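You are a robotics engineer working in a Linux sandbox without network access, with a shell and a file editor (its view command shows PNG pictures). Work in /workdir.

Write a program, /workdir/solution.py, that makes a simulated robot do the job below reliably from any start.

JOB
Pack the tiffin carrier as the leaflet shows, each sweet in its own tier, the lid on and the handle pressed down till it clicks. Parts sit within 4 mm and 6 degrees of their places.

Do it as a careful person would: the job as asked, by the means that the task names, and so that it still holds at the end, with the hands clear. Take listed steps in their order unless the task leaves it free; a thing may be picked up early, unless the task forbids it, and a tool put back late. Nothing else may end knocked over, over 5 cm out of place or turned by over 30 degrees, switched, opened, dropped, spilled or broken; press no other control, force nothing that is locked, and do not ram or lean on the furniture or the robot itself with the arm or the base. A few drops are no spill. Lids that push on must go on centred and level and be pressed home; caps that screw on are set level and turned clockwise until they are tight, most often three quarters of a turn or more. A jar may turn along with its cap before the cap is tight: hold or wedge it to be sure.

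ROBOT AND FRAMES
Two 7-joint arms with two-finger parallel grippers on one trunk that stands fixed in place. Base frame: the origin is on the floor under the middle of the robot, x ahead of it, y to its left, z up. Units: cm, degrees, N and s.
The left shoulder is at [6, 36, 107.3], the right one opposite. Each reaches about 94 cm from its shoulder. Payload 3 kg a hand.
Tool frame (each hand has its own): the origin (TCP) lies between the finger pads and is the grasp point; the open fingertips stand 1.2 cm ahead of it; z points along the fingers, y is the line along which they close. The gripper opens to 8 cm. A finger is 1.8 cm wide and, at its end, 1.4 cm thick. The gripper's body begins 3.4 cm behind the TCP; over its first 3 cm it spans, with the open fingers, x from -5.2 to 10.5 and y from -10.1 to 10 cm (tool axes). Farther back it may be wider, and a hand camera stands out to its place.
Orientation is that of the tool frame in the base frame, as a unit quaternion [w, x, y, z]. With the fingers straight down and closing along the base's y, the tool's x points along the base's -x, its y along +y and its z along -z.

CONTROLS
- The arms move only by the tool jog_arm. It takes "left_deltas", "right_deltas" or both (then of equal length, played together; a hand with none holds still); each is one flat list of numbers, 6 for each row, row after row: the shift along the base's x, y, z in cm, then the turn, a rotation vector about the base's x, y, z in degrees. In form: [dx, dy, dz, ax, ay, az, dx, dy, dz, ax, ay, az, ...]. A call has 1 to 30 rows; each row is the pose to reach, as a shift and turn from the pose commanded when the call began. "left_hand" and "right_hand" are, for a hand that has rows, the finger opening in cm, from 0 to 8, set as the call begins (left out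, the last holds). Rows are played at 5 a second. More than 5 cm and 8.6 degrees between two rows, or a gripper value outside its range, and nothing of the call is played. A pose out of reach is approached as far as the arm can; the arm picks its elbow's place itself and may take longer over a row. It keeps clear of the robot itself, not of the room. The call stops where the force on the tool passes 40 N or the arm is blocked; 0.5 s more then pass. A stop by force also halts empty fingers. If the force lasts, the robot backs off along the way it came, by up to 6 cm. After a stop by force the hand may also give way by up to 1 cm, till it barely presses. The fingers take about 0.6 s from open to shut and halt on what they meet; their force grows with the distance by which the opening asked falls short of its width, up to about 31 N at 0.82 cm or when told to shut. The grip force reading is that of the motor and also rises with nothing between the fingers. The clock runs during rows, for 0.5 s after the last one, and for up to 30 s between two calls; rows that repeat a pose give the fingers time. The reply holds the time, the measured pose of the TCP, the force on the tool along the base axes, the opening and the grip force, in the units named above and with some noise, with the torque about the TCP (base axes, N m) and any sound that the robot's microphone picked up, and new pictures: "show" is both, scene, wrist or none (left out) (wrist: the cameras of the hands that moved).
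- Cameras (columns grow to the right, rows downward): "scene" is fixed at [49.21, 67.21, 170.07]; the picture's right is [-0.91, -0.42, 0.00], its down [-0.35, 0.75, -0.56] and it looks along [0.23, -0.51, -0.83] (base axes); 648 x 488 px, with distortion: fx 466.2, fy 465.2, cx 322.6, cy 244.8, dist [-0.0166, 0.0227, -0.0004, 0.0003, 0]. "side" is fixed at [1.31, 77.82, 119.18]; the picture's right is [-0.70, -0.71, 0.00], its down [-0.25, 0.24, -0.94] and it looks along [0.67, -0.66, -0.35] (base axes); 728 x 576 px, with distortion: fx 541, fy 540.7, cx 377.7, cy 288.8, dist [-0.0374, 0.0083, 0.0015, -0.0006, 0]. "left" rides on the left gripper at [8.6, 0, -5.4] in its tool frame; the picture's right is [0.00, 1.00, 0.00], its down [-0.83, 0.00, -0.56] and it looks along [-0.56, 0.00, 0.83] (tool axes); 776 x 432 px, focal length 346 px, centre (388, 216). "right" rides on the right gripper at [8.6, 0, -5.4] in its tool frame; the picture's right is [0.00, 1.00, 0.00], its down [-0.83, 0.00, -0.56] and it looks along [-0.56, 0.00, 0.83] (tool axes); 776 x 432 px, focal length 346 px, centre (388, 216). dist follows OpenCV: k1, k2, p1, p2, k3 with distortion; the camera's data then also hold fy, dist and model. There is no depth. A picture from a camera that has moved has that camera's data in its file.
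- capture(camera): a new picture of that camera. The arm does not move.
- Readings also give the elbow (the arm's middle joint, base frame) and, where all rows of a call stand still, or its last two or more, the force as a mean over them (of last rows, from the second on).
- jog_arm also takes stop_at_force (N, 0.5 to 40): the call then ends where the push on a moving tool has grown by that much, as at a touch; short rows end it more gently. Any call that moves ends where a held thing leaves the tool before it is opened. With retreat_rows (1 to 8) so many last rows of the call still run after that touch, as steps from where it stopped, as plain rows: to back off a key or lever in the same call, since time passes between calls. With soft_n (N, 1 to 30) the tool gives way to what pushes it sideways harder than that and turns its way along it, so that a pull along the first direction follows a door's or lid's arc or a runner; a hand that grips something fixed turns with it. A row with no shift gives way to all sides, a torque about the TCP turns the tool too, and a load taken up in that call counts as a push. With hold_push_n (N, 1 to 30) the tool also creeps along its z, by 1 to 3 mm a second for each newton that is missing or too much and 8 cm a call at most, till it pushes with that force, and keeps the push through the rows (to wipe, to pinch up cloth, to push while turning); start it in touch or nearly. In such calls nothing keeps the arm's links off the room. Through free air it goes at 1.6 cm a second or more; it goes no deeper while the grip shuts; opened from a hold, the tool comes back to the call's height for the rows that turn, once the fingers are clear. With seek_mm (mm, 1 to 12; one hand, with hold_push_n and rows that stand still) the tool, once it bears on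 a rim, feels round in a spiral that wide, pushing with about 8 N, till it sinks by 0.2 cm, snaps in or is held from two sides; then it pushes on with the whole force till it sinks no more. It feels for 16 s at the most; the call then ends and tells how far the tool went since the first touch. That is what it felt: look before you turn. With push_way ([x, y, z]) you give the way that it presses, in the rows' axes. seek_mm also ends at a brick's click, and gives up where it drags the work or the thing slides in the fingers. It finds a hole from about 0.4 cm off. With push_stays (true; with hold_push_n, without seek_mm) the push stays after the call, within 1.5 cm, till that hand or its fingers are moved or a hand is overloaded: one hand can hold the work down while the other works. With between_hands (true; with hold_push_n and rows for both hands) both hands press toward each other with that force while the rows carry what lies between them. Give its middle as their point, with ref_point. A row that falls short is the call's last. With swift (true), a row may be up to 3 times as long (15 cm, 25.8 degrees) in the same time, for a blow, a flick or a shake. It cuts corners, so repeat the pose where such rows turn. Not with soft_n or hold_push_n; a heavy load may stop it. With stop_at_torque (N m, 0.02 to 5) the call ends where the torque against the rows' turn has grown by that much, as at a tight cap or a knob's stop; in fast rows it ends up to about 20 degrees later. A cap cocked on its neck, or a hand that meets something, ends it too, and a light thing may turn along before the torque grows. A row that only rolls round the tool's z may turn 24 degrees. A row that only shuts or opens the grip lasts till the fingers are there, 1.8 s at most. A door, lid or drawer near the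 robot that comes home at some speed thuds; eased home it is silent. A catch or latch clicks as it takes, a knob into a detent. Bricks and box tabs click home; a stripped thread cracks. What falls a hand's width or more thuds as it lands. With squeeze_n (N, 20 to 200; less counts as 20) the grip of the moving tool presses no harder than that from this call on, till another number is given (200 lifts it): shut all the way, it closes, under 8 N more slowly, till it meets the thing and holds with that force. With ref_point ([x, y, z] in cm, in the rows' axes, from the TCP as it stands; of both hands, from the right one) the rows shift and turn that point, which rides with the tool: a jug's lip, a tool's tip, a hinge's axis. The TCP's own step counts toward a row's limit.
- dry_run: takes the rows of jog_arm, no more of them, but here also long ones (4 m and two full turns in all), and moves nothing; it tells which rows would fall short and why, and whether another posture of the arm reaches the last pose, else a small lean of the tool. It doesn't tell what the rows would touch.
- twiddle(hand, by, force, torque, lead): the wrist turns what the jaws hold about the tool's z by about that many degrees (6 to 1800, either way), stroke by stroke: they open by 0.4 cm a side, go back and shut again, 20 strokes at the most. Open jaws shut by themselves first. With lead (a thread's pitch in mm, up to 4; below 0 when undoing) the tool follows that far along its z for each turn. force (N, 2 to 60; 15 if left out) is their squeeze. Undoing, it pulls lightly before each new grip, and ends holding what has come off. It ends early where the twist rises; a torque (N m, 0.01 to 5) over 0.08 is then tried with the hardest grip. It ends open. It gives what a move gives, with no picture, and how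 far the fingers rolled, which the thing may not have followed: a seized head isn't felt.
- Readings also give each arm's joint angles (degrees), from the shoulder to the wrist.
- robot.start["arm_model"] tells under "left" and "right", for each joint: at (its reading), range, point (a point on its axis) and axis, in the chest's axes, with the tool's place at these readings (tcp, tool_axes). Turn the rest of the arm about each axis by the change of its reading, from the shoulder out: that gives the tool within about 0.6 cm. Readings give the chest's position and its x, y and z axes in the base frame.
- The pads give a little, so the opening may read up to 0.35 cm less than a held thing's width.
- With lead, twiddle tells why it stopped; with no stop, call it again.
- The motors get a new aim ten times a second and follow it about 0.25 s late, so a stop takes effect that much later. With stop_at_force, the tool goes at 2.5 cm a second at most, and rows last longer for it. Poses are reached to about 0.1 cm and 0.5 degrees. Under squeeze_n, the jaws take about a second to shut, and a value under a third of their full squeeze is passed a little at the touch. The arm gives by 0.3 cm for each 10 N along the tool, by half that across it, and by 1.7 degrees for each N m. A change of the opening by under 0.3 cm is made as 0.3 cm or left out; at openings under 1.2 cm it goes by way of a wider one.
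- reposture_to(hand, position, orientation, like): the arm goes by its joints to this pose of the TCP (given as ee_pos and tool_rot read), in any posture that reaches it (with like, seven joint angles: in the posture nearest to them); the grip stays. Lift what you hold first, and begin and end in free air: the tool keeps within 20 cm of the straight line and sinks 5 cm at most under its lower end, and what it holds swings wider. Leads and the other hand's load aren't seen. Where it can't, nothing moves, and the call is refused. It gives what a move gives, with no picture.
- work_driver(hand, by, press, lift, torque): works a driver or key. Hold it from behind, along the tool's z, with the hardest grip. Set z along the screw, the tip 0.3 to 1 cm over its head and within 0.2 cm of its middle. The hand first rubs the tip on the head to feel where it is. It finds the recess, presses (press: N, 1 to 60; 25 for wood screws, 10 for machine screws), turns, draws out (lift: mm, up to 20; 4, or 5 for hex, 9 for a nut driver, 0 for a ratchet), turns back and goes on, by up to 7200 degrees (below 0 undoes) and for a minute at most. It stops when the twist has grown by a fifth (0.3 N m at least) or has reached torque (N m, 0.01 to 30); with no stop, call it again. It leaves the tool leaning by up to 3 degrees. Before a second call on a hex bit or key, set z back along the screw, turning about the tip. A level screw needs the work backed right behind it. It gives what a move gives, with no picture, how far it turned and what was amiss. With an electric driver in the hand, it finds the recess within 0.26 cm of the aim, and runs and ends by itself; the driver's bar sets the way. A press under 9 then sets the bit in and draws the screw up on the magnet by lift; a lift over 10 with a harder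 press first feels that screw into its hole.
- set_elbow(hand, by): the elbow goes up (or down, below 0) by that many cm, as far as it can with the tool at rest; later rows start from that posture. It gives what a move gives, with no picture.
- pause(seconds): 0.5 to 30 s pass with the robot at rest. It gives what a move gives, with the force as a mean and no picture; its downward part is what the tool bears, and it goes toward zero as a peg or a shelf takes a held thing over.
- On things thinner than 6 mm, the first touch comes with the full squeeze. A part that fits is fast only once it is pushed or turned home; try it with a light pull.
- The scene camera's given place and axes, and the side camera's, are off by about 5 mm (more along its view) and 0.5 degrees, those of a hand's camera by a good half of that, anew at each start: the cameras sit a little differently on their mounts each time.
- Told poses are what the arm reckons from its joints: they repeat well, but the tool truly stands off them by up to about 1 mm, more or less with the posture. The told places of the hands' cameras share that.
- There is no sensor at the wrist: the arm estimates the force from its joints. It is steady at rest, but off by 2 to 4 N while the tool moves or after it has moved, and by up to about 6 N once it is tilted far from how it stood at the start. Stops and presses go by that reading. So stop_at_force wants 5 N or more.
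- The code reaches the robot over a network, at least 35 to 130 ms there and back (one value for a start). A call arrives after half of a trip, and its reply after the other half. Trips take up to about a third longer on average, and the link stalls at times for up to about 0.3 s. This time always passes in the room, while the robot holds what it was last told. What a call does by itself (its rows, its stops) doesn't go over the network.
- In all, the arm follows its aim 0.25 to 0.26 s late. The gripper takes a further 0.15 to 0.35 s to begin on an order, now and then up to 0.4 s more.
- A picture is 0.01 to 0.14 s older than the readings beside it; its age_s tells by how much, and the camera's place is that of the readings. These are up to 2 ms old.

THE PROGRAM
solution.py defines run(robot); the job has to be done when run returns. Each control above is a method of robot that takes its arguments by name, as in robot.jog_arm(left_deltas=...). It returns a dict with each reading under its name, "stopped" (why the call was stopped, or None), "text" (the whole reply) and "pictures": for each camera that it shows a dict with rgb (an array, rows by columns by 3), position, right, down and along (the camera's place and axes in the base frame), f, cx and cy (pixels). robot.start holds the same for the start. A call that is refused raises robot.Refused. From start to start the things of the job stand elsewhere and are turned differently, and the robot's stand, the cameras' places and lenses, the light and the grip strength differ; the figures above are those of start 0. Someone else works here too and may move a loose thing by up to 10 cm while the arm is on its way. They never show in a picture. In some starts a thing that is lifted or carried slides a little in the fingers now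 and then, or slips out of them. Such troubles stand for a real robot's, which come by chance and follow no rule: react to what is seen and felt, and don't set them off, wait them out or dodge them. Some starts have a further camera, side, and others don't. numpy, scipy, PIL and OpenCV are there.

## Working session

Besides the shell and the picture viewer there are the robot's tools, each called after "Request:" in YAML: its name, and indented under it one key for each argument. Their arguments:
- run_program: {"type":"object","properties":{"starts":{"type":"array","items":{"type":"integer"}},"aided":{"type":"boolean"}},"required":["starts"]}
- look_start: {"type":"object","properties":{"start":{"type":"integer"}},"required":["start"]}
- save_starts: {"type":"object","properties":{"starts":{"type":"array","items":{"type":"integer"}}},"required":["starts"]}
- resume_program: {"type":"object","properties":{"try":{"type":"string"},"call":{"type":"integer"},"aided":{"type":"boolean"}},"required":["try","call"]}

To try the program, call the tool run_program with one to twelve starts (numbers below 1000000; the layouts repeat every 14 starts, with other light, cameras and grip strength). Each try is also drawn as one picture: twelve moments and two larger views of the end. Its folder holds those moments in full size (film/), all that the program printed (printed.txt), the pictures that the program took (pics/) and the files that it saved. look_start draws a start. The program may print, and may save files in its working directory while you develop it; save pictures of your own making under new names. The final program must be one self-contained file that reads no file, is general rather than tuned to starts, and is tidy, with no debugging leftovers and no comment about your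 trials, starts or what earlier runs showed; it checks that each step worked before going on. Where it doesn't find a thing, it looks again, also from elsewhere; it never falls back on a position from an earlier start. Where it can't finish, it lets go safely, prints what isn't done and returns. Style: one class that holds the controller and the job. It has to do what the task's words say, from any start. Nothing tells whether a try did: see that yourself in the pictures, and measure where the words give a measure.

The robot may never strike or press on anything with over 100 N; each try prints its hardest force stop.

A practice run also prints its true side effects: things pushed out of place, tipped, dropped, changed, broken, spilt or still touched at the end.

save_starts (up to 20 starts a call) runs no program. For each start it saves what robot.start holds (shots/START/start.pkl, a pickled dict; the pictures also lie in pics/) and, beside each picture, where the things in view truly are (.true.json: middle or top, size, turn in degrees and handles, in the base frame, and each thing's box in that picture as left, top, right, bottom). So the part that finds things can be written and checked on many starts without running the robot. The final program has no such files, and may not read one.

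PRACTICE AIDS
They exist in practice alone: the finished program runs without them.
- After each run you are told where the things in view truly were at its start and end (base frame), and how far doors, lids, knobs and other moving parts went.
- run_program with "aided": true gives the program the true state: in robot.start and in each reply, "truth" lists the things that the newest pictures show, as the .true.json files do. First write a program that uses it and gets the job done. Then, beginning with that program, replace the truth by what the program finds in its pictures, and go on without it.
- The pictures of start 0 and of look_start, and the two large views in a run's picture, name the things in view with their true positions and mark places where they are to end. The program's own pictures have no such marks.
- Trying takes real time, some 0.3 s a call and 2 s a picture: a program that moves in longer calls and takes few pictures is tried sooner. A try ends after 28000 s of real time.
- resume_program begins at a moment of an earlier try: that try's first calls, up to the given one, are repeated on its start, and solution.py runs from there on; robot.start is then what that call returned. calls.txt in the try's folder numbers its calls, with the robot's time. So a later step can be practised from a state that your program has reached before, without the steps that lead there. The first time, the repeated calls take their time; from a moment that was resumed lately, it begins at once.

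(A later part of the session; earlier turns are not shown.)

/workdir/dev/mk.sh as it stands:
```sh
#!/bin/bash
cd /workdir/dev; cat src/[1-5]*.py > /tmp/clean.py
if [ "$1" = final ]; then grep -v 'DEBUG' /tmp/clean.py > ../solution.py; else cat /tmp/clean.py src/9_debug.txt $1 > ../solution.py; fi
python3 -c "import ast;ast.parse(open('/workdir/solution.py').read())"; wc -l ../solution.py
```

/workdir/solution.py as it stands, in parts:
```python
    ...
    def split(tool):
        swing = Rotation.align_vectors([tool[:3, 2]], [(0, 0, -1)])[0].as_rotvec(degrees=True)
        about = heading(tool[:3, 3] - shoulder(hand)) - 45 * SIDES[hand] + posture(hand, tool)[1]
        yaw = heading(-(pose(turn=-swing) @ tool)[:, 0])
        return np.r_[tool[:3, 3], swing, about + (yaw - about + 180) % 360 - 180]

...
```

```bash
cd /workdir/dev; sed -n 420,580p src/5_job.py; grep -E "SEAT|OFFSET|TROUBLE" /workdir/runs/055_start137/log.txt | head -40; echo; grep -E "SEAT|OFFSET|TROUBLE" /workdir/runs/055_start133/log.txt | head -40
```

```text
        self.set_fingers(hand, 8)
        view = self.look(hand)
        if name not in self.observe([view], [name]):
            raise RuntimeError(f"the {name} isn't seen in the carrier")
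        where, seat = self.places[name], self.places["frame"] @ raised(SEATS[name])
        if name in SWEETS and apart(where, seat)[0] < 3:
            guess, spread = pose((*where[:2, 3], seat[2, 3])), (0.3, 0.3, 0.04, 0.3, 0.3, 1)
            where = self.places[name] = fit(SHAPES[name], guess, [view], spread, self.others(name)).pose
        turn = tilt_of(where)
        if name in (*TIERS, "handle"):
            turn = min(apart(where, way)[1] for way in seats_of(self.world(), name))
        if DEBUG is not None: DEBUG.append(('seat', name, view, where, seat, turn))
        return norm((where - seat)[:2, 3]), (where - seat)[2, 3], turn

    def shift_sweet(self, name, plan):
        """Takes a sweet inside its tier and brings it toward the middle; the hand keeps hold of it."""
        hand, where = plan.hand, self.places[name]
        self.park(other_than(hand))
        self.travel(hand, raised(4) @ plan.tool, plan.opening)
        self.check_place(name, self.look(hand))
        self.reach_for(hand, name, pose((*(self.places[name] - where)[:2, 3], 0)) @ plan.tool)
        self.close_on(hand, name, inv(plan.tool) @ where)
        del self.places[name]
        lifted = raised(0.3) @ self.tool(hand)
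        for step in (lifted, plan.shift @ lifted):
            self.move(hand, step, within=0.06)

    def centre_sweet(self, name, plan):
        goal = plan.shift @ self.places[name]
        self.shift_sweet(name, plan)
        self.move(plan.hand, raised(-0.3) @ self.tool(plan.hand), within=0.06)
        self.release(plan.hand, SWEET_RELEASE)
        self.places[name] = goal

    def unpack_sweet(self, name):
        """Takes a sweet that can't be centred between the uprights out with its tier, then out of that."""
        self.packed -= 1
        tier = ORDER[self.packed]
        self.places[tier] = self.places["frame"] @ raised(SEATS[tier])
        inside = inv(self.places[tier]) @ self.places[name]
        self.stage(tier)
        self.places[name] = self.places[tier] @ inside
        self.check_place(name, self.look(self.overlook(self.places[tier])))
        plan = plan_centring(self.world(), name, tier)
        if not plan:
            raise RuntimeError(f"the {name} can't be reached in its tier")
        self.shift_sweet(name, plan)
        self.unload(plan.hand)

    def right_sweet(self, name):
        """Turns an overturned sweet toward upright; how it comes to rest is seen at the next survey."""
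        where = self.places.pop(name)
        view = self.look(self.overlook(where))
        spots = GRID[norm((GRID - where[:3, 3])[..., :2], axis=2) < 6]
        found = search_any_way_up(SHAPES[name], spots, [view], self.others(name))
        if found.sure < SURE or upright(found.pose):
            raise RuntimeError(f"the {name} doesn't lie as it seemed to")
        self.places[name] = found.pose
        plan = plan_righting(self.world(), name, self.bare)
        if not plan:
            raise RuntimeError(f"the overturned {name} can't be reached")
        self.relocate(name, plan)
        del self.places[name]

    def press_handle(self, hand):
        """Presses on the grip with the shut fingers, harder and harder, until the catches click."""
        tools = [self.places["handle"] @ grip.pose for grip in BAR_GRIPS if abs(grip.lean) <= 10]
        tool = min(tools, key=lambda tool: strain(hand, tool) + abs(tilt_of(tool) - 180) / 5)
        self.travel(hand, raised(4) @ tool, 0)
        for force, stride in ((7, 0.3), (14, 0.2), (22, 0.2), (30, 0.2), (38, 0.4)):
            if not self.clicked:
                self.feel(hand, raised(-1) @ tool, force, stride)

    def settle(self, name, hand):
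        """Checks the part that is in the carrier and sees it home; tells whether it is packed now."""
        for slack in (0.2, 0.25, 0.3, 0.33) if name in SWEETS else (1.0,) if name in TIERS else (0.5, 0.5):
            aside, up, turn = self.inspect(name, hand)
            locked = name == "handle" and self.clicked
            off_centre = name in SWEETS and slack < aside < 3 and abs(up) < 0.4
            if off_centre and (plan := plan_centring(self.world(), name, "frame")):
                self.centre_sweet(name, plan)
                hand = plan.hand
            elif not locked and (aside > slack or abs(up) > 0.4 or turn > 4.5):
                return False
            elif not locked and name == "handle":
                self.press_handle(hand)
            else:
                del self.places[name]
                self.packed += 1
                return True
        raise RuntimeError(f"the {name} doesn't go home")

    def pack(self, name, plan):
        hand, seat = plan.hand, inv(self.places["frame"]) @ plan.goal
        self.pick(name, plan)
        if tilt_of(plan.goal) > 10:
            self.take_over(plan.goal)
            goal = min(seats_of(self.world(), name), key=lambda way: strain("left", way @ HANDLE_GRIP))
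            hand, seat = "left", inv(self.places["frame"]) @ goal
        self.insert(name, hand, seat)
        if not self.settle(name, hand):
            raise RuntimeError(f"the {name} doesn't sit right")

    def advance(self):
        """Takes the next step: frees the hands, stands the carrier well, or moves the next part."""
        for hand in list(self.loads):
            self.unload(hand)
        if not self.calibrated:
            self.calibrate_cameras()
        self.survey()
        name = ORDER[self.packed]
        if overturned(name, self.places[name]):
            self.right_sweet(name)
            return
        if norm((self.places[name] - self.places["frame"])[:2, 3]) < 3:
            if self.settle(name, self.overlook(self.places["frame"])):
                return
            if name in SWEETS and abs((self.places[name] - self.places["frame"])[2, 3] - SEATS[name]) < 0.4:
                self.unpack_sweet(name)
                return
        world = self.world()
        if not self.sited and (plan := plan_site(world, self.packed, self.bare)):
            self.relocate("frame", plan)
            self.sited = True
            return
        self.sited = True
        if plan := plan_packing(world, name):
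            self.pack(name, plan)
        else:
            self.stage(name)

    def attempt(self, step, *arguments):
        try:
            step(*arguments)
        except (RuntimeError, self.robot.Refused) as trouble:
            print(f"Trouble: {trouble}.")
            if DEBUG is not None: DEBUG.append(('note', 'TROUBLE c%d' % self.robot.calls, trouble))

    def run(self):
        tries = Counter()
        while self.packed < len(ORDER) and tries[self.packed] < TRIES:
            tries[self.packed] += 1
            self.attempt(self.advance)
        for hand in list(self.loads):
            self.attempt(self.unload, hand)
        for hand in SIDES:
            if hand not in self.loads:
                self.attempt(self.park, hand)
        undone = ", ".join(ORDER[self.packed:])
        print(f"Not packed: {undone}." if undone else "The carrier is packed and its handle has clicked.")


def run(robot):
    TiffinPacker(robot).run()
TROUBLE c50 the green tier slipped out of the fingers
TROUBLE c67 the green tier slipped out of the fingers
  SEAT c100 green tier [-0.17 -0.43  0.09] 0.3 err[-0.04  0.05  0.11] yaw-0.4 tilt0.2/0 true [-0.1  -0.1   0.35]
OFFSET palm cake [-0.41 -1.23  0.  ] from height 1.5 dir -198
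  SEAT c146 palm cake [-0.18 -0.8  -0.  ] 0.0 err[-0.09  0.03 -0.03] yaw0.0 tilt0.0/0 true [-0.2 -0.9  1. ]
  SEAT c171 palm cake [-0.05  0.04 -0.01] 0.0 err[-0.01  0.04 -0.04] yaw0.0 tilt0.0/0 true [-0.1 -0.1  1. ]
  SEAT c206 yellow tier [0.02 0.05 0.08] 0.4 err[-0.07 -0.1   0.1 ] yaw0.2 tilt0.4/0 true [0.   0.1  5.15]
OFFSET cotton cake [0.11 0.49 0.  ] from height 1.5 dir -13
  SEAT c244 cotton cake [ 0.07  0.29 -0.  ] 0.0 err[-0.08 -0.15  0.07] yaw0.0 tilt0.0/0 true [0.1 0.4 5.7]
  SEAT c261 cotton cake [-0.16 -0.09  0.  ] 0.0 err[-0.1  -0.09  0.07] yaw0.0 tilt0.0/0 true [-0.1  0.   5.7]
  SEAT c296 blue tier [0.04 0.02 0.05] 0.6 err[-0.06 -0.04  0.07] yaw0.3 tilt0.2/0 true [0.1  0.   9.95]
TROUBLE c323 the coconut custard slipped out of the fingers
OFFSET coconut custard [-0.35 -0.03  0.  ] from height 1.0 dir -264
  SEAT c363 coconut custard [-0.42 -0.18 -0.01] 0.0 err[ 0.01 -0.16  0.06] yaw0.0 tilt0.0/0 true [-0.4 -0.1 10.5]
  SEAT c383 coconut custard [-0.14 -0.35 -0.01] 0.0 err[0.02 0.07 0.06] yaw0.0 tilt0.0/0 true [-0.2 -0.3 10.5]
  SEAT c411 coconut custard [ 0.04  0.04 -0.01] 0.0 err[0.01 0.07 0.06] yaw0.0 tilt0.0/0 true [ 0.   0.1 10.5]
  SEAT c439 lid [-0.01  0.02  0.01] 0.2 err[ 0.   -0.07  0.06] yaw0.0 tilt0.2/0 true [ 0.    0.1  14.55]
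TROUBLE c455 the handle isn't seen in the fingers as it was taken
TROUBLE c478 the handle slipped out of the fingers
TROUBLE c495 the handle isn't seen in the fingers as it was taken
  SEAT c553 handle [ 0.05 -0.02  0.33] 0.9 err[-0.08 -0.06  0.28] yaw0.2 tilt0.3/0 true [ 0.   0.  15.9]
  SEAT c560 handle [0.07 0.02 0.45] 3.5 err[-0.07 -0.02  0.5 ] yaw0.4 tilt0.3/0 true [ 0.   0.  15.8]

TROUBLE c46 the green tier isn't where it was
  SEAT c77 green tier [ 0.04 -0.02 -0.08] 0.4 err[ 0.09 -0.05 -0.06] yaw0.2 tilt0.3/0 true [0.   0.   0.35]
OFFSET palm cake [ 0.26 -2.29  0.  ] from height 10.5 dir -173
  SEAT c125 palm cake [ 0.21 -2.39 -0.  ] 0.0 err[ 0.11 -0.07 -0.03] yaw0.0 tilt0.0/0 true [ 0.2 -2.4  1. ]
TROUBLE c125 the palm cake doesn't sit right
  SEAT c133 palm cake [ 0.22 -2.38 -0.  ] 0.0 err[ 0.09 -0.12 -0.03] yaw0.0 tilt0.0/0 true [ 0.2 -2.4  1. ]
TROUBLE c160 the fingers met something at the palm cake
  SEAT c196 green tier [-0.01  0.   -0.09] 0.7 err[ 0.13 -0.08 -0.07] yaw0.0 tilt0.4/0 true [-0.1   0.1   0.35]
  SEAT c204 palm cake [ 0.23 -2.36 -0.  ] 0.0 err[ 0.04 -0.15 -0.03] yaw0.0 tilt0.0/0 true [ 0.2 -2.3  1. ]
  SEAT c275 green tier [-0.12 -0.43 -0.07] 0.3 err[ 0.1  -0.02 -0.05] yaw-0.5 tilt0.3/0 true [0.   0.   0.35]
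  SEAT c322 palm cake [ 0.13 -0.1  -0.  ] 0.0 err[ 0.07 -0.08 -0.03] yaw0.0 tilt0.0/0 true [ 0.2 -0.1  1. ]
  SEAT c356 yellow tier [ 0.08 -0.01 -0.05] 0.4 err[ 0.07 -0.11 -0.03] yaw0.4 tilt0.3/0 true [ 0.1  -0.1   5.15]
OFFSET cotton cake [-0.43  0.67  0.  ] from height 2.0 dir 31
  SEAT c391 cotton cake [-0.42  0.66  0.  ] 0.0 err[ 0.03 -0.13  0.07] yaw0.0 tilt0.0/0 true [-0.3  0.6  5.7]
  SEAT c417 cotton cake [ 0.08 -0.06  0.  ] 0.0 err[ 0.14 -0.19  0.07] yaw0.0 tilt0.0/0 true [ 0.1 -0.1  5.7]
  SEAT c452 blue tier [ 0.03  0.12 -0.06] 0.3 err[ 0.04 -0.12 -0.04] yaw0.6 tilt0.3/0 true [0.   0.1  9.95]
OFFSET coconut custard [-0.09 -0.49  0.  ] from height 2.0 dir -192
  SEAT c499 coconut custard [-0.08 -0.46 -0.  ] 0.0 err[-0.   -0.1   0.07] yaw0.0 tilt0.0/0 true [ 0.  -0.4 10.5]
  SEAT c525 coconut custard [-0.11 -0.23 -0.  ] 0.0 err[ 0.07 -0.11  0.07] yaw0.0 tilt0.0/0 true [ 0.  -0.2 10.5]
  SEAT c544 coconut custard [-0.07  0.05 -0.  ] 0.0 err[ 0.08 -0.16  0.07] yaw0.0 tilt0.0/0 true [-0.1  0.  10.5]
  SEAT c576 lid [ 0.06 -0.05 -0.14] 0.1 err[ 0.16 -0.15 -0.09] yaw0.0 tilt0.1/0 true [ 0.   -0.1  14.55]
  SEAT c626 handle [-0.04  0.12  0.21] 1.7 err[-0.06 -0.09  0.16] yaw0.2 tilt0.4/0 true [ 0.   0.1 15.9]
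  SEAT c632 handle [-0.09  0.15  0.17] 1.1 err[-0.08 -0.06  0.22] yaw-0.2 tilt1.1/0 true [ 0.   0.  15.8]
```

```bash
cd /workdir/dev; awk 'length>110 {print FILENAME": "FNR}' src/[1-5]*.py | head -20; ./mk.sh final; grep -n -i -E "debug|truth|open\(|pickle|start [0-9]|run [0-9]" ../solution.py; awk 'length>110' ../solution.py; python3 - <<'E'
import ast,re
s=open('/workdir/solution.py').read()
t=ast.parse(s)
names=set()
for n in ast.walk(t):
    if isinstance(n,(ast.FunctionDef,ast.ClassDef)): names.add(n.name)
for n in t.body:
    if isinstance(n,ast.Assign):
        for x in ast.walk(n.targets[0]):
            if isinstance(x,ast.Name): names.add(x.id)
    if isinstance(n,(ast.Import,ast.ImportFrom)):
        for a in n.names: names.add((a.asname or a.name).split('.')[0])
for n in sorted(names):
    if len(re.findall(r'\b'+re.escape(n)+r'\b',s))<2: print('unused',n)
print([n.name for n in t.body if isinstance(n,ast.ClassDef)])
E
python3 -m pyflakes ../solution.py 2>&1 | head; cp ../solution.py final_056.py; cp -r src src_056; sed -n 1,240p ../solution.py
```

```text
1595 ../solution.py
unused __init__
['TiffinPacker']
python3.13: No module named pyflakes
"""Packs the tiffin carrier: three tiers with a sweet in each, then the lid and the handle.

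Lengths are in cm and angles in degrees. A pose is a 4x4 matrix. A part's own frame has its
origin under its middle, z up and x along its lugs or its grip.
"""
from collections import Counter
from contextlib import suppress
from functools import partial
from itertools import islice, product
from types import SimpleNamespace as Record

import cv2
import numpy as np
from numpy.linalg import inv, norm
from scipy.optimize import least_squares
from scipy.sparse import csr_matrix
from scipy.sparse.csgraph import dijkstra
from scipy.spatial import cKDTree
from scipy.spatial.transform import Rotation

# ------------------------------------------------------------------------------ geometry


def pose(shift=(0, 0, 0), turn=(0, 0, 0)):
    """The pose that turns by a rotation vector and then shifts."""
    matrix = np.eye(4)
    matrix[:3, :3] = Rotation.from_rotvec(np.array(turn, float), degrees=True).as_matrix()
    matrix[:3, 3] = shift
    return matrix


def raised(height):
    return pose((0, 0, height))


def turned(yaw):
    return pose(turn=(0, 0, yaw))


def turn_of(matrix):
    return Rotation.from_matrix(matrix[:3, :3]).as_rotvec(degrees=True)


def tilt_of(matrix):
    return np.degrees(np.arccos(np.clip(matrix[2, 2], -1, 1)))


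def upright(matrix):
    return tilt_of(matrix) < 45


def heading(vector):
    return np.degrees(np.arctan2(vector[1], vector[0]))


def apart(one, other):
    """The distance and the angle between two poses."""
    return norm(one[:3, 3] - other[:3, 3]), norm(turn_of(one @ inv(other)))


def displaced(one, other):
    """Tells whether two poses differ by more than a measuring error."""
    distance, angle = apart(one, other)
    return distance > 2 or angle > 30


def unit(vectors):
    return vectors / np.maximum(norm(vectors, axis=-1, keepdims=True), 1e-9)


def carry(matrix, points):
    return np.asarray(points, float) @ matrix[:3, :3].T + matrix[:3, 3]


def circle(radius, z, count):
    angles = np.arange(count) * 2 * np.pi / count
    return np.c_[radius * np.cos(angles), radius * np.sin(angles), np.full(count, z)]


def mirrored(rows):
    """The rows and their twins half a turn about z (columns: point, direction, radius)."""
    rows = np.array(rows, float)
    return np.r_[rows, rows * [-1, -1, 1, -1, -1, 1, 1][:rows.shape[1]]]


def twin_boxes(centre, half):
    return [(twin, np.array(half)) for twin in mirrored([centre])]


# ------------------------------------------------------------------------------ the parts
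# An edge row is a point, a direction and a radius: 0 for a sharp edge, else one of the two
# outlines of a round bar.


def edges(corners, count, radius=0.0, closed=False):
    """Edge rows along a line of corners, count of them on each stretch."""
    corners = np.array(corners, float)
    ends = np.roll(corners, -1, 0) if closed else corners[1:]
    steps = (np.arange(count)[:, None] + 0.5) / count
    rows = np.vstack([np.c_[a + steps * (b - a), np.tile([*unit(b - a), radius], (count, 1))]
                      for a, b in zip(corners, ends)])
    return np.r_[rows, rows * [1, 1, 1, -1, -1, -1, 1]] if radius else rows


def ring(radius, z, count, bar=0.0):
    return edges(circle(radius / np.cos(np.pi / count), z, count), 1, bar, closed=True)


def rectangle(x0, x1, y, z, count):
    return edges([(x0, -y, z), (x1, -y, z), (x1, y, z), (x0, y, z)], count, closed=True)


def post(x0, x1, y, z0, z1, count):
    return np.vstack([edges([(x, s * y, z0), (x, s * y, z1)], count)
                      for x in (x0, x1) for s in (1, -1)])


def shape(rows, solid, boxes=(), cans=(), probes=(), **more):
    """What a part looks like and how much room it takes.

    rows: its edges. solid: points on its surface. boxes (centre, half size) and cans (radius,
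    bottom, top, height of the floor) hide what is behind them. probes: (colour, points, share
    of the points that show it). hub: its round edges, where the others depend on its turn.
    tint: the colour whose outline is sought, with slack for an uneven one. rest: how it is put
    on the table. lies: the poses in which it is sought there.
    """
    usual = dict(hub=None, tint=None, slack=0.0, rest=np.eye(4), lies=[np.eye(4)])
    return Record(edges=np.vstack(rows), solid=np.vstack(solid), boxes=list(boxes),
                  cans=list(cans), probes=list(probes), **{**usual, **more})


def with_edges(part, rows):
    return Record(**{**vars(part), "edges": rows, "hub": None})


def frame_shape():
    disc = ring(5.2, 0.27, 80)
    tabs = [edges([(5.3, y, 0.27), (6.4, y, 0.27)], 4) for y in (0.72, -0.72)]
    uprights = mirrored(np.vstack([post(6.45, 6.75, 0.6, 0.6, 16.9, 14), *tabs]))
    tips = mirrored([(6.6, 0.55, 17.5), (6.6, -0.55, 17.5)])
    return shape([disc, uprights], [disc[::3, :3], uprights[:, :3], tips],
                 boxes=twin_boxes((6.6, 0, 8.6), (0.12, 0.57, 8.6)), hub=disc,
                 probes=[("steel", np.r_[circle(4.2, 0.3, 12), circle(2, 0.3, 6)], 1)])


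def tier_shape(colour):
    body = np.vstack([ring(5.38, 4.99, 60, 0.17), ring(5.5, 0.55, 30),
                      edges([(0, 0, 1), (0, 0, 4.5)], 5, 5.5)])
    lug = edges([(5.7, -1.12, 4.67), (7.29, -1.12, 4.67), (7.29, 1.12, 4.67), (5.7, 1.12, 4.67)], 6)
    lugs = mirrored(np.r_[lug, rectangle(6.37, 6.83, 0.68, 4.67, 3)])
    return shape([body, lugs],
                 [circle(5.3, 5.2, 36), circle(5.4, 3, 24), circle(5, 0, 18), mirrored(lug)[::2, :3]],
                 boxes=twin_boxes((6.4, 0, 4.15), (0.8, 1.05, 0.45)), cans=[(5.35, 0.1, 5.05, 0.55)],
                 probes=[("cream", circle(4, 5, 12), 0.8), (colour, circle(5.5, 2.8, 20), 0.3)], hub=body)


def sweet_shape(filling):
    """Its pieces are the cup and the filling, each as a colour and the cans that it fills."""
    solid = [circle(2.45, 2.6, 14), circle(2, 0, 10), circle(1, 3.3, 4)]
    top = (filling, circle(1.6, 2.7, 10), 0.9)
    if filling == "pink":
        pieces = [("cream", [(1.8, 0, 0.8, 0), (2.1, 0.8, 1.7, 0.8)]),
                  ("pink", [(2.25, 1.7, 2.8, 1.7), (1.6, 2.8, 3.4, 3.4)])]
        return shape([ring(1.7, 2.35, 40, 0.65)[:40]], solid, probes=[top], tint="pink", slack=0.3,
                     pieces=pieces)
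    pieces = [("leaf", [(2.05, 0, 1.3, 0), (2.3, 1.3, 2.6, 1.3)]), (filling, [(2.1, 2.6, 2.7, 2.6)])]
    return shape([ring(2.26, 2.57, 48), ring(2.07, 0.05, 20)], solid, pieces=pieces,
                 cans=[(2.1, 1.2, 2.6, 2.6), (1.9, 0, 1.2, 0.1)],
                 probes=[top, ("leaf", np.r_[circle(2.4, 2.6, 12), circle(2.3, 1.5, 12)], 0.3)])


def lid_shape():
    knob = np.r_[ring(0.96, 3.56, 16), edges([(0, 0, 2), (0, 0, 3.3)], 4, 1.06)]
    return shape([ring(5.42, 0.85, 60), knob],
                 [circle(5.5, 0.8, 30), circle(5, 0, 12), circle(3, 1.5, 14), circle(1.05, 3.55, 8)],
                 cans=[(5.2, 0, 0.7, 0.7), (0.9, 1, 3.3, 3.3)],
                 probes=[("cream", circle(4.3, 1.1, 14), 0.9), ("navy", circle(0.5, 3, 4), 0.8)])


def handle_shape():
    grip = edges([(-3, 0, 6.6), (3, 0, 6.6)], 20, 0.83)
    bend = [(4.63 + 1.97 * np.cos(a), 0, 4.63 + 1.97 * np.sin(a)) for a in np.linspace(0, np.pi / 2, 7)]
    leg = np.r_[edges([(6.6, 0, 2.5), bend[0]], 5, 0.28), edges([*bend, (3.8, 0, 6.6)], 1, 0.28)]
    socket = np.r_[rectangle(5.94, 7.26, 1.44, 2.3, 4), rectangle(5.94, 7.26, 1.44, 0, 4),
                   post(5.94, 7.26, 1.44, 0, 2.3, 4)]
    bar = edges([(-3.6, 0, 6.6), (3.6, 0, 6.6)], 8)[:, :3]
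    around = [bar + (0, y, z) for y, z in ((0.83, 0), (-0.83, 0), (0, 0.83), (0, -0.83))]
    lying = pose((0, 6.53, 1.75), (98, 0, 0))
    lies = [turned(yaw) @ lying for yaw in range(0, 360, 10)] + [turned(yaw) for yaw in range(0, 180, 10)]
    return shape([grip, mirrored(leg), mirrored(socket)],
                 [*around, mirrored(leg[:12])[:, :3], mirrored(socket[::2])[:, :3]],
                 boxes=[*twin_boxes((6.6, 0, 1.15), (0.6, 1.38, 1.1)),
                        (np.array([0, 0, 6.6]), np.array([3.5, 0.55, 0.55]))],
                 probes=[("black", np.r_[bar + (0, 0, 0.45), bar - (0, 0, 0.45)], 0.8)],
                 rest=lying, lies=lies)


SHAPES = {
    "frame": frame_shape(),
    "green tier": tier_shape("green"), "palm cake": sweet_shape("gold"),
    "yellow tier": tier_shape("yellow"), "cotton cake": sweet_shape("pink"),
    "blue tier": tier_shape("blue"), "coconut custard": sweet_shape("cream"),
    "lid": lid_shape(), "handle": handle_shape(),
}
ORDER = list(SHAPES)  # as on the leaflet
TIERS, SWEETS = ORDER[1:7:2], ORDER[2:7:2]
SEATS = dict(zip(ORDER, [0, 0.32, 0.92, 5.12, 5.72, 9.92, 10.52, 14.55, 15.8]))  # heights in the carrier


def overturned(name, where):
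    return name in SWEETS and not upright(where)


def grounded(part, turn):
    """The pose in which a part that is turned so touches the ground, with its middle over the origin."""
    points = carry(turn, part.solid)
    return pose((*-points[:, :2].mean(0), -points[:, 2].min())) @ turn


def tipped(tilt):
    """The pose of a sweet that touches the ground at that tilt."""
    return grounded(SHAPES[SWEETS[0]], pose(turn=(0, tilt, 0)))


def carrier_shape(count):
    """The frame with the first parts of the leaflet in their seats, count of them in all."""
    parts = [(SHAPES[name], np.array([0, 0, SEATS[name]])) for name in ORDER[:count] if name not in SWEETS]
    top, lift = parts[min(len(parts), 5) - 1]
    sweet = [SHAPES[name].solid + (0, 0, SEATS[name]) for name in ORDER[count - 1:count] if name in SWEETS]
    hub = top.edges if top.hub is None else top.hub
    return shape([part.edges + [*up, 0, 0, 0, 0] for part, up in parts],
                 [part.solid + up for part, up in parts] + sweet,
                 [(centre + up, half) for part, up in parts for centre, half in part.boxes],
                 [np.add(can, [0, up[2], up[2], up[2]]) for part, up in parts for can in part.cans],
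                 [(colour, points + lift, share) for colour, points, share in top.probes],
                 hub=hub + [*lift, 0, 0, 0, 0])


# ------------------------------------------------------------------------------ seeing
```

Request:
run_program:
  starts: [138,139,140,141,142,143,144,145,146,147,148,149]

```text
start 138: the program ran to its end; ended at 573 s after 425 calls; force stops 0; side effects: none; picture: runs/056_start138/film.png
truly, at the start (base frame, cm): tiffin frame middle [65.0, 27.8, 80.7], turned -30.0 degrees; green tiffin tier middle [91.7, 30.4, 74.6], turned -87.0 degrees; palm cake middle [68.6, -33.7, 73.6], turned -34.0 degrees; yellow tiffin tier middle [63.3, 5.8, 74.6], turned -85.0 degrees; cotton cake middle [78.5, 13.0, 73.6], turned -46.0 degrees; blue tiffin tier middle [88.3, -8.4, 74.6], turned -24.0 degrees; coconut custard middle [70.5, -16.6, 74.2], turned -49.0 degrees; tiffin lid middle [76.6, 52.1, 73.8], turned -150.0 degrees; tiffin handle middle [84.0, -25.5, 73.3], turned -22.0 degrees; sweets board middle [65.4, -14.9, 72.4], turned -90.0 degrees
truly, at the end (base frame, cm): tiffin frame middle [64.9, 27.8, 80.7], turned -29.0 degrees; green tiffin tier middle [65.0, 27.7, 74.9], turned -29.0 degrees; palm cake middle [65.0, 27.7, 74.5], turned 39.0 degrees; yellow tiffin tier middle [64.9, 27.7, 79.7], turned -28.0 degrees; cotton cake middle [64.9, 27.7, 79.3], turned 30.0 degrees; blue tiffin tier middle [64.9, 27.7, 84.5], turned -28.0 degrees; coconut custard middle [65.0, 27.7, 84.1], turned 7.0 degrees; tiffin lid middle [65.0, 27.7, 88.3], turned -164.0 degrees; tiffin handle middle [64.9, 27.8, 91.5], turned -29.0 degrees
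The carrier is packed and its handle has clicked.

start 139: the program ran to its end; ended at 497 s after 357 calls; force stops 0; side effects: none; picture: runs/056_start139/film.png
truly, at the start (base frame, cm): tiffin frame middle [78.6, 12.2, 80.7], turned 47.0 degrees; green tiffin tier middle [82.8, 31.8, 74.6], turned -144.0 degrees; palm cake middle [58.3, -25.1, 74.0], turned 174.0 degrees; yellow tiffin tier middle [64.1, 32.8, 74.6], turned -112.0 degrees; cotton cake middle [64.4, 0.7, 73.6], turned 74.0 degrees; blue tiffin tier middle [77.7, -11.4, 74.6], turned -108.0 degrees; coconut custard middle [62.3, 11.5, 73.6], turned -7.0 degrees; tiffin lid middle [83.5, 54.7, 73.8], turned -96.0 degrees; tiffin handle middle [91.1, -30.9, 73.3], turned 140.0 degrees; sweets board middle [64.5, -15.0, 72.4], turned -90.0 degrees
truly, at the end (base frame, cm): tiffin frame middle [78.6, 12.2, 80.7], turned 47.0 degrees; green tiffin tier middle [78.6, 12.1, 74.9], turned -133.0 degrees; palm cake middle [78.6, 12.1, 74.5], turned -139.0 degrees; yellow tiffin tier middle [78.6, 12.1, 79.7], turned -133.0 degrees; cotton cake middle [78.6, 12.0, 79.3], turned 92.0 degrees; blue tiffin tier middle [78.6, 12.2, 84.5], turned -133.0 degrees; coconut custard middle [78.7, 12.2, 84.1], turned -65.0 degrees; tiffin lid middle [78.6, 12.2, 88.3], turned -155.0 degrees; tiffin handle middle [78.6, 12.2, 91.5], turned -133.0 degrees
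Trouble: the green tier isn't where it was.
The carrier is packed and its handle has clicked.

start 140: the program ran to its end; ended at 477 s after 337 calls; force stops 0; side effects: none; picture: runs/056_start140/film.png
truly, at the start (base frame, cm): tiffin frame middle [76.3, 3.9, 80.7], turned -92.0 degrees; green tiffin tier middle [88.2, 30.6, 74.6], turned -96.0 degrees; palm cake middle [61.5, -35.6, 73.6], turned 131.0 degrees; yellow tiffin tier middle [69.9, 22.8, 74.6], turned -180.0 degrees; cotton cake middle [61.1, -12.4, 74.4], turned 113.0 degrees; blue tiffin tier middle [81.3, -14.1, 74.6], turned -152.0 degrees; coconut custard middle [60.8, -21.0, 74.4], turned 173.0 degrees; tiffin lid middle [72.7, 51.1, 73.8], turned -52.0 degrees; tiffin handle middle [81.3, -33.6, 73.3], turned -150.0 degrees; sweets board middle [63.6, -18.4, 72.4], turned -104.0 degrees
truly, at the end (base frame, cm): tiffin frame middle [71.1, 3.1, 80.7], turned -90.0 degrees; green tiffin tier middle [71.1, 3.0, 74.9], turned 90.0 degrees; palm cake middle [71.1, 3.0, 74.5], turned 146.0 degrees; yellow tiffin tier middle [71.1, 3.0, 79.7], turned -90.0 degrees; cotton cake middle [71.1, 3.1, 79.3], turned 98.0 degrees; blue tiffin tier middle [71.2, 3.0, 84.5], turned -90.0 degrees; coconut custard middle [71.2, 2.8, 84.1], turned 98.0 degrees; tiffin lid middle [71.2, 2.8, 88.3], turned -82.0 degrees; tiffin handle middle [71.1, 3.1, 91.5], turned -90.0 degrees
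The carrier is packed and its handle has clicked.

start 141: the program ran to its end; ended at 461 s after 353 calls; force stops 0; side effects: none; picture: runs/056_start141/film.png
truly, at the start (base frame, cm): tiffin frame middle [71.6, 10.5, 80.7], turned 84.0 degrees; green tiffin tier middle [84.0, 28.2, 74.6], turned -108.0 degrees; palm cake middle [62.9, -25.4, 74.1], turned 52.0 degrees; yellow tiffin tier middle [64.8, 41.8, 74.6], turned -78.0 degrees; cotton cake middle [61.8, -14.0, 74.4], turned 171.0 degrees; blue tiffin tier middle [85.4, -3.4, 74.6], turned -86.0 degrees; coconut custard middle [66.4, 25.8, 73.6], turned 72.0 degrees; tiffin lid middle [82.1, 48.7, 73.8], turned 146.0 degrees; tiffin handle middle [78.5, -21.3, 73.3], turned 161.0 degrees; sweets board middle [62.4, -12.6, 72.4], turned -84.0 degrees
truly, at the end (base frame, cm): tiffin frame middle [67.9, 7.9, 80.7], turned 91.0 degrees; green tiffin tier middle [67.9, 7.9, 74.9], turned 91.0 degrees; palm cake middle [67.8, 7.7, 74.5], turned 80.0 degrees; yellow tiffin tier middle [67.9, 8.0, 79.7], turned -89.0 degrees; cotton cake middle [68.0, 7.9, 79.3], turned 158.0 degrees; blue tiffin tier middle [67.9, 8.0, 84.5], turned -89.0 degrees; coconut custard middle [67.8, 8.1, 84.1], turned 142.0 degrees; tiffin lid middle [67.9, 8.0, 88.3], turned 117.0 degrees; tiffin handle middle [67.9, 7.9, 91.5], turned -89.0 degrees
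The carrier is packed and its handle has clicked.

start 142: the program ran to its end; ended at 591 s after 405 calls; force stops 0; side effects: none; picture: runs/056_start142/film.png
truly, at the start (base frame, cm): tiffin frame middle [82.5, 24.8, 80.7], turned 26.0 degrees; green tiffin tier middle [81.2, 59.3, 74.6], turned 71.0 degrees; palm cake middle [71.2, -18.1, 73.6], turned 16.0 degrees; yellow tiffin tier middle [71.4, 41.3, 74.6], turned 168.0 degrees; cotton cake middle [65.0, 20.9, 74.4], turned -179.0 degrees; blue tiffin tier middle [83.7, 5.9, 74.6], turned -31.0 degrees; coconut custard middle [58.9, -1.8, 73.6], turned -68.0 degrees; tiffin lid middle [63.7, 63.3, 73.8], turned -72.0 degrees; tiffin handle middle [90.3, -14.6, 73.3], turned 140.0 degrees; sweets board middle [65.9, 10.1, 72.4], turned -76.0 degrees
truly, at the end (base frame, cm): tiffin frame middle [82.6, 24.9, 80.7], turned 24.0 degrees; green tiffin tier middle [82.6, 24.9, 74.9], turned 24.0 degrees; palm cake middle [82.6, 24.8, 74.5], turned 70.0 degrees; yellow tiffin tier middle [82.6, 24.9, 79.7], turned -156.0 degrees; cotton cake middle [82.6, 24.9, 79.3], turned -153.0 degrees; blue tiffin tier middle [82.6, 24.9, 84.5], turned 24.0 degrees; coconut custard middle [82.6, 24.8, 84.1], turned -58.0 degrees; tiffin lid middle [82.6, 24.9, 88.3], turned -108.0 degrees; tiffin handle middle [82.6, 24.9, 91.5], turned 25.0 degrees
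Trouble: the yellow tier isn't where it was.
Trouble: the handle slipped out of the fingers.
The carrier is packed and its handle has clicked.

start 143: the program ran to its end; ended at 484 s after 363 calls; force stops 0; side effects: none; picture: runs/056_start143/film.png
truly, at the start (base frame, cm): tiffin frame middle [80.9, 12.3, 80.7], turned -84.0 degrees; green tiffin tier middle [84.9, 32.8, 74.6], turned -174.0 degrees; palm cake middle [66.0, -19.3, 74.1], turned 74.0 degrees; yellow tiffin tier middle [65.6, 31.6, 74.6], turned -24.0 degrees; cotton cake middle [66.6, 16.9, 73.6], turned -112.0 degrees; blue tiffin tier middle [82.0, -8.0, 74.6], turned -23.0 degrees; coconut custard middle [58.8, 18.6, 73.6], turned 89.0 degrees; tiffin lid middle [86.5, 56.3, 73.8], turned 140.0 degrees; tiffin handle middle [79.7, -23.0, 73.3], turned 170.0 degrees; sweets board middle [64.6, -6.8, 72.4], turned -85.0 degrees
truly, at the end (base frame, cm): tiffin frame middle [75.1, 8.0, 80.7], turned -90.0 degrees; green tiffin tier middle [75.1, 8.0, 74.9], turned -91.0 degrees; palm cake middle [75.1, 8.0, 74.5], turned 2.0 degrees; yellow tiffin tier middle [75.2, 8.0, 79.7], turned -90.0 degrees; cotton cake middle [75.3, 8.0, 79.3], turned -142.0 degrees; blue tiffin tier middle [75.2, 7.9, 84.5], turned -90.0 degrees; coconut custard middle [75.2, 8.0, 84.1], turned 135.0 degrees; tiffin lid middle [75.2, 7.8, 88.3], turned 80.0 degrees; tiffin handle middle [75.1, 8.0, 91.5], turned -91.0 degrees
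The carrier is packed and its handle has clicked.

start 144: the program ran to its end; ended at 518 s after 380 calls; force stops 0; side effects: none; picture: runs/056_start144/film.png
truly, at the start (base frame, cm): tiffin frame middle [83.0, 14.7, 80.7], turned 151.0 degrees; green tiffin tier middle [87.6, 38.8, 74.6], turned 74.0 degrees; palm cake middle [74.7, -31.9, 73.6], turned 152.0 degrees; yellow tiffin tier middle [65.8, 34.5, 74.6], turned 4.0 degrees; cotton cake middle [59.9, -9.9, 74.4], turned 47.0 degrees; blue tiffin tier middle [86.7, -7.3, 74.6], turned 105.0 degrees; coconut custard middle [74.9, -22.6, 73.6], turned 96.0 degrees; tiffin lid middle [70.8, 52.0, 73.8], turned -179.0 degrees; tiffin handle middle [71.8, -3.6, 73.3], turned 87.0 degrees; sweets board middle [61.5, -2.7, 72.4], turned -91.0 degrees
truly, at the end (base frame, cm): tiffin frame middle [63.0, 16.1, 80.7], turned -91.0 degrees; green tiffin tier middle [63.0, 16.2, 74.9], turned -91.0 degrees; palm cake middle [63.1, 16.2, 74.5], turned -170.0 degrees; yellow tiffin tier middle [63.1, 16.1, 79.7], turned -91.0 degrees; cotton cake middle [63.0, 16.1, 79.3], turned 121.0 degrees; blue tiffin tier middle [63.0, 16.1, 84.5], turned 89.0 degrees; coconut custard middle [63.1, 16.1, 84.1], turned 19.0 degrees; tiffin lid middle [63.0, 16.2, 88.3], turned 150.0 degrees; tiffin handle middle [63.0, 16.1, 91.5], turned -91.0 degrees
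The carrier is packed and its handle has clicked.

start 145: the program ran to its end; ended at 550 s after 393 calls; force stops 0; side effects: none; picture: runs/056_start145/film.png
truly, at the start (base frame, cm): tiffin frame middle [81.7, 13.3, 80.7], turned 107.0 degrees; green tiffin tier middle [82.9, 34.5, 74.6], turned 5.0 degrees; palm cake middle [67.9, 6.7, 73.6], turned 141.0 degrees; yellow tiffin tier middle [64.1, 23.4, 74.6], turned -36.0 degrees; cotton cake middle [57.7, -11.5, 73.6], turned -47.0 degrees; blue tiffin tier middle [79.2, -12.7, 74.6], turned -88.0 degrees; coconut custard middle [60.8, -22.6, 74.1], turned 69.0 degrees; tiffin lid middle [90.7, 50.8, 73.8], turned 180.0 degrees; tiffin handle middle [79.6, -30.0, 73.3], turned -148.0 degrees; sweets board middle [64.5, -10.0, 72.4], turned -90.0 degrees
truly, at the end (base frame, cm): tiffin frame middle [66.9, 61.0, 80.7], turned 89.0 degrees; green tiffin tier middle [66.9, 61.0, 74.9], turned 89.0 degrees; palm cake middle [67.0, 61.0, 74.5], turned -130.0 degrees; yellow tiffin tier middle [66.9, 61.0, 79.7], turned -91.0 degrees; cotton cake middle [66.9, 61.0, 79.3], turned -5.0 degrees; blue tiffin tier middle [66.9, 61.1, 84.5], turned -90.0 degrees; coconut custard middle [67.0, 60.9, 84.1], turned 22.0 degrees; tiffin lid middle [67.1, 61.0, 88.3], turned -31.0 degrees; tiffin handle middle [66.9, 61.0, 91.5], turned -90.0 degrees
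Trouble: the blue tier slipped out of the fingers.
The carrier is packed and its handle has clicked.

start 146: the program ran to its end; ended at 552 s after 385 calls; force stops 0; side effects: none; picture: runs/056_start146/film.png
truly, at the start (base frame, cm): tiffin frame middle [82.7, 10.3, 80.7], turned 100.0 degrees; green tiffin tier middle [85.9, 29.7, 74.6], turned 10.0 degrees; palm cake middle [65.7, -15.0, 74.4], turned 54.0 degrees; yellow tiffin tier middle [63.2, 28.7, 74.6], turned -121.0 degrees; cotton cake middle [62.8, 12.6, 73.6], turned 58.0 degrees; blue tiffin tier middle [79.8, -13.1, 74.6], turned -164.0 degrees; coconut custard middle [66.1, 3.9, 73.6], turned -127.0 degrees; tiffin lid middle [73.9, 48.9, 73.8], turned -48.0 degrees; tiffin handle middle [81.7, -33.7, 73.3], turned 8.0 degrees; sweets board middle [65.3, -16.1, 72.4], turned -90.0 degrees
truly, at the end (base frame, cm): tiffin frame middle [71.1, 63.9, 80.7], turned 89.0 degrees; green tiffin tier middle [71.1, 63.9, 74.9], turned 89.0 degrees; palm cake middle [71.0, 64.0, 74.5], turned 126.0 degrees; yellow tiffin tier middle [71.1, 63.8, 79.7], turned -91.0 degrees; cotton cake middle [71.2, 63.9, 79.3], turned 116.0 degrees; blue tiffin tier middle [71.1, 64.0, 84.5], turned -91.0 degrees; coconut custard middle [71.2, 64.0, 84.1], turned -173.0 degrees; tiffin lid middle [71.0, 64.0, 88.3], turned -139.0 degrees; tiffin handle middle [71.1, 63.9, 91.5], turned -91.0 degrees
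Trouble: the blue tier slipped out of the fingers.
Trouble: the handle slipped out of the fingers.
The carrier is packed and its handle has clicked.

start 147: the program ran to its end; ended at 558 s after 394 calls; force stops 0; side effects: none; picture: runs/056_start147/film.png
truly, at the start (base frame, cm): tiffin frame middle [83.4, 18.8, 80.7], turned -110.0 degrees; green tiffin tier middle [85.2, 37.1, 74.6], turned 20.0 degrees; palm cake middle [63.1, 5.2, 73.6], turned -22.0 degrees; yellow tiffin tier middle [66.2, 29.1, 74.6], turned -68.0 degrees; cotton cake middle [71.6, 13.2, 73.6], turned 92.0 degrees; blue tiffin tier middle [87.0, -2.4, 74.6], turned -89.0 degrees; coconut custard middle [65.2, -10.0, 74.4], turned -42.0 degrees; tiffin lid middle [70.0, 55.9, 73.8], turned 119.0 degrees; tiffin handle middle [90.1, -20.8, 73.3], turned 1.0 degrees; sweets board middle [68.7, -12.4, 72.4], turned -79.0 degrees
truly, at the end (base frame, cm): tiffin frame middle [72.0, 71.1, 80.7], turned -91.0 degrees; green tiffin tier middle [72.1, 71.1, 74.9], turned 89.0 degrees; palm cake middle [72.1, 71.1, 74.5], turned 52.0 degrees; yellow tiffin tier middle [72.1, 71.1, 79.7], turned -91.0 degrees; cotton cake middle [72.1, 71.1, 79.3], turned 160.0 degrees; blue tiffin tier middle [72.1, 71.0, 84.5], turned -91.0 degrees; coconut custard middle [72.1, 71.0, 84.1], turned 62.0 degrees; tiffin lid middle [72.0, 71.1, 88.3], turned 44.0 degrees; tiffin handle middle [72.0, 71.1, 91.5], turned -91.0 degrees
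Trouble: the cotton cake slipped out of the fingers.
The carrier is packed and its handle has clicked.

start 148: the program ran to its end; ended at 544 s after 402 calls; force stops 0; side effects: none; picture: runs/056_start148/film.png
truly, at the start (base frame, cm): tiffin frame middle [82.8, 16.9, 80.7], turned 146.0 degrees; green tiffin tier middle [79.8, 39.8, 74.6], turned 156.0 degrees; palm cake middle [60.3, 19.3, 73.6], turned 69.0 degrees; yellow tiffin tier middle [62.3, 35.6, 74.6], turned 101.0 degrees; cotton cake middle [58.8, 2.9, 74.1], turned -121.0 degrees; blue tiffin tier middle [81.5, -1.6, 74.6], turned -91.0 degrees; coconut custard middle [71.9, -25.2, 73.6], turned -157.0 degrees; tiffin lid middle [80.0, 57.0, 73.8], turned -109.0 degrees; tiffin handle middle [85.2, -22.1, 73.3], turned -116.0 degrees; sweets board middle [64.5, -5.0, 72.4], turned -90.0 degrees
truly, at the end (base frame, cm): tiffin frame middle [74.8, 23.9, 80.7], turned -90.0 degrees; green tiffin tier middle [74.7, 23.9, 74.9], turned 90.0 degrees; palm cake middle [74.8, 23.8, 74.5], turned -97.0 degrees; yellow tiffin tier middle [74.8, 23.9, 79.7], turned 90.0 degrees; cotton cake middle [74.9, 23.9, 79.3], turned -161.0 degrees; blue tiffin tier middle [74.7, 23.9, 84.5], turned -90.0 degrees; coconut custard middle [74.7, 23.8, 84.1], turned 113.0 degrees; tiffin lid middle [74.7, 23.9, 88.3], turned -139.0 degrees; tiffin handle middle [74.8, 23.9, 91.5], turned -91.0 degrees
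The carrier is packed and its handle has clicked.

start 149: the program ran to its end; ended at 521 s after 366 calls; force stops 0; side effects: none; picture: runs/056_start149/film.png
truly, at the start (base frame, cm): tiffin frame middle [81.2, 12.1, 80.7], turned -20.0 degrees; green tiffin tier middle [82.9, 48.9, 74.6], turned 53.0 degrees; palm cake middle [63.9, 4.4, 73.6], turned -104.0 degrees; yellow tiffin tier middle [64.2, 17.5, 74.6], turned 101.0 degrees; cotton cake middle [84.1, 28.1, 73.6], turned 39.0 degrees; blue tiffin tier middle [83.1, -6.7, 74.6], turned -175.0 degrees; coconut custard middle [57.5, -5.5, 73.6], turned -110.0 degrees; tiffin lid middle [64.9, 45.3, 73.8], turned -29.0 degrees; tiffin handle middle [78.1, -23.5, 73.3], turned -138.0 degrees; sweets board middle [64.5, -10.0, 72.4], turned -90.0 degrees
truly, at the end (base frame, cm): tiffin frame middle [65.3, 66.1, 80.7], turned 88.0 degrees; green tiffin tier middle [65.4, 66.1, 74.9], turned 88.0 degrees; palm cake middle [65.4, 66.0, 74.5], turned -108.0 degrees; yellow tiffin tier middle [65.4, 66.0, 79.7], turned 88.0 degrees; cotton cake middle [65.4, 65.9, 79.3], turned -53.0 degrees; blue tiffin tier middle [65.3, 66.0, 84.5], turned 88.0 degrees; coconut custard middle [65.2, 66.0, 84.1], turned -128.0 degrees; tiffin lid middle [65.3, 66.1, 88.3], turned -15.0 degrees; tiffin handle middle [65.3, 66.1, 91.5], turned -92.0 degrees
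Trouble: the lid slipped out of the fingers.
The carrier is packed and its handle has clicked.
```

View /workdir/runs/056_start147/film.png

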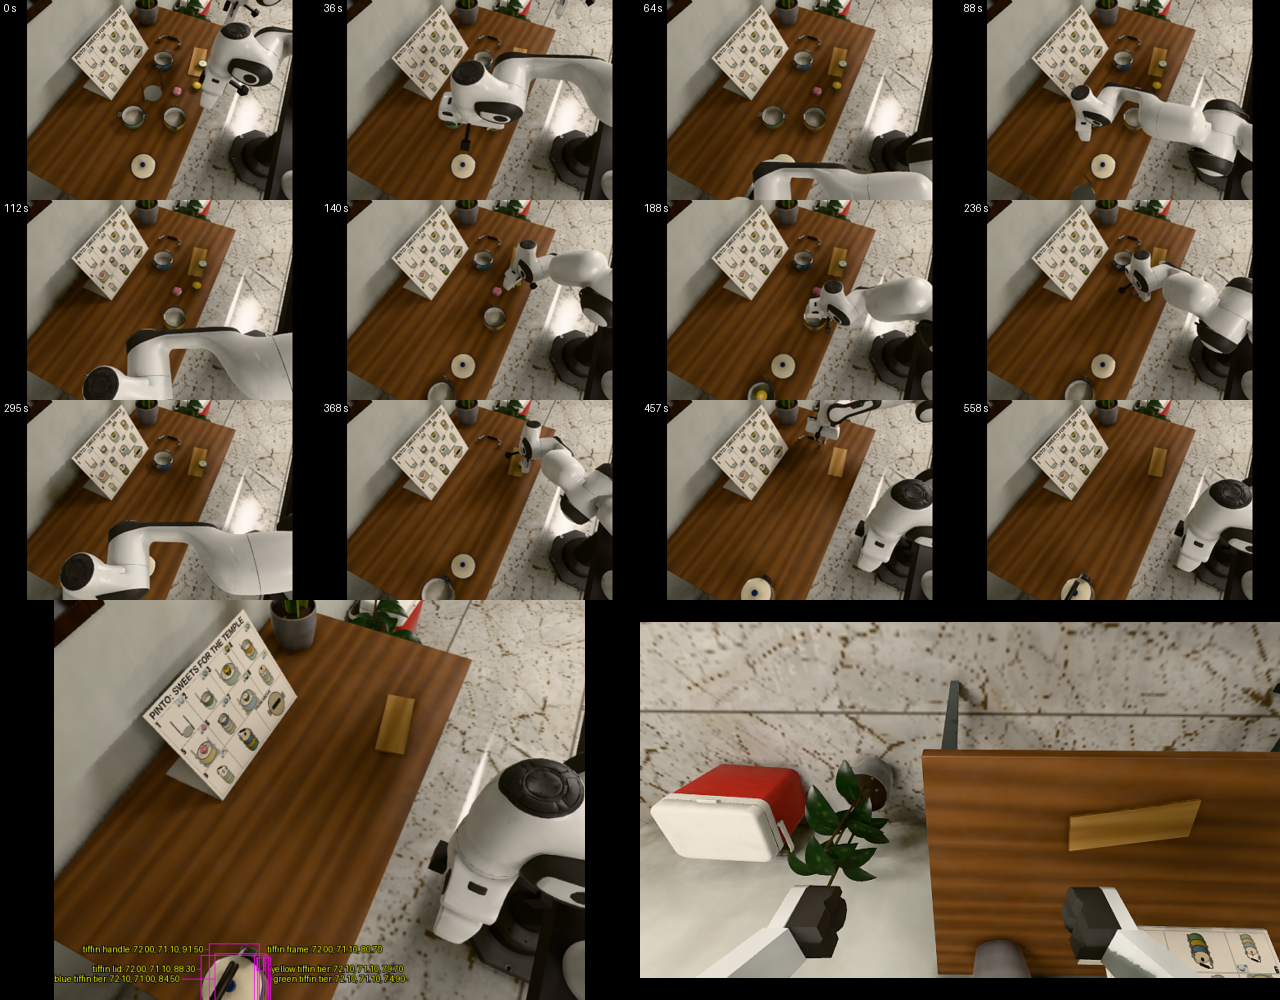

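```bash
cd /workdir; cmp solution.py dev/final_056.py && echo same; ls runs/056_start147; tail -5 runs/056_start147/calls.txt | cut -c1-250; for d in runs/056_*; do echo $d $(grep -c -i -E "thud|crack" $d/calls.txt) $(grep -c -i "snap\|click" $d/calls.txt); done
```

```text
same
calls.txt
film
film.png
pics
printed.txt
solution.py
390 551.9 s jog_arm
391 553.5 s jog_arm
392 553.6 s capture
393 557.1 s jog_arm
394 557.9 s jog_arm
runs/056_start138 0 0
runs/056_start139 0 0
runs/056_start140 0 0
runs/056_start141 0 0
runs/056_start142 0 0
runs/056_start143 0 0
runs/056_start144 0 0
runs/056_start145 0 0
runs/056_start146 0 0
runs/056_start147 0 0
runs/056_start148 0 0
runs/056_start149 0 0
```

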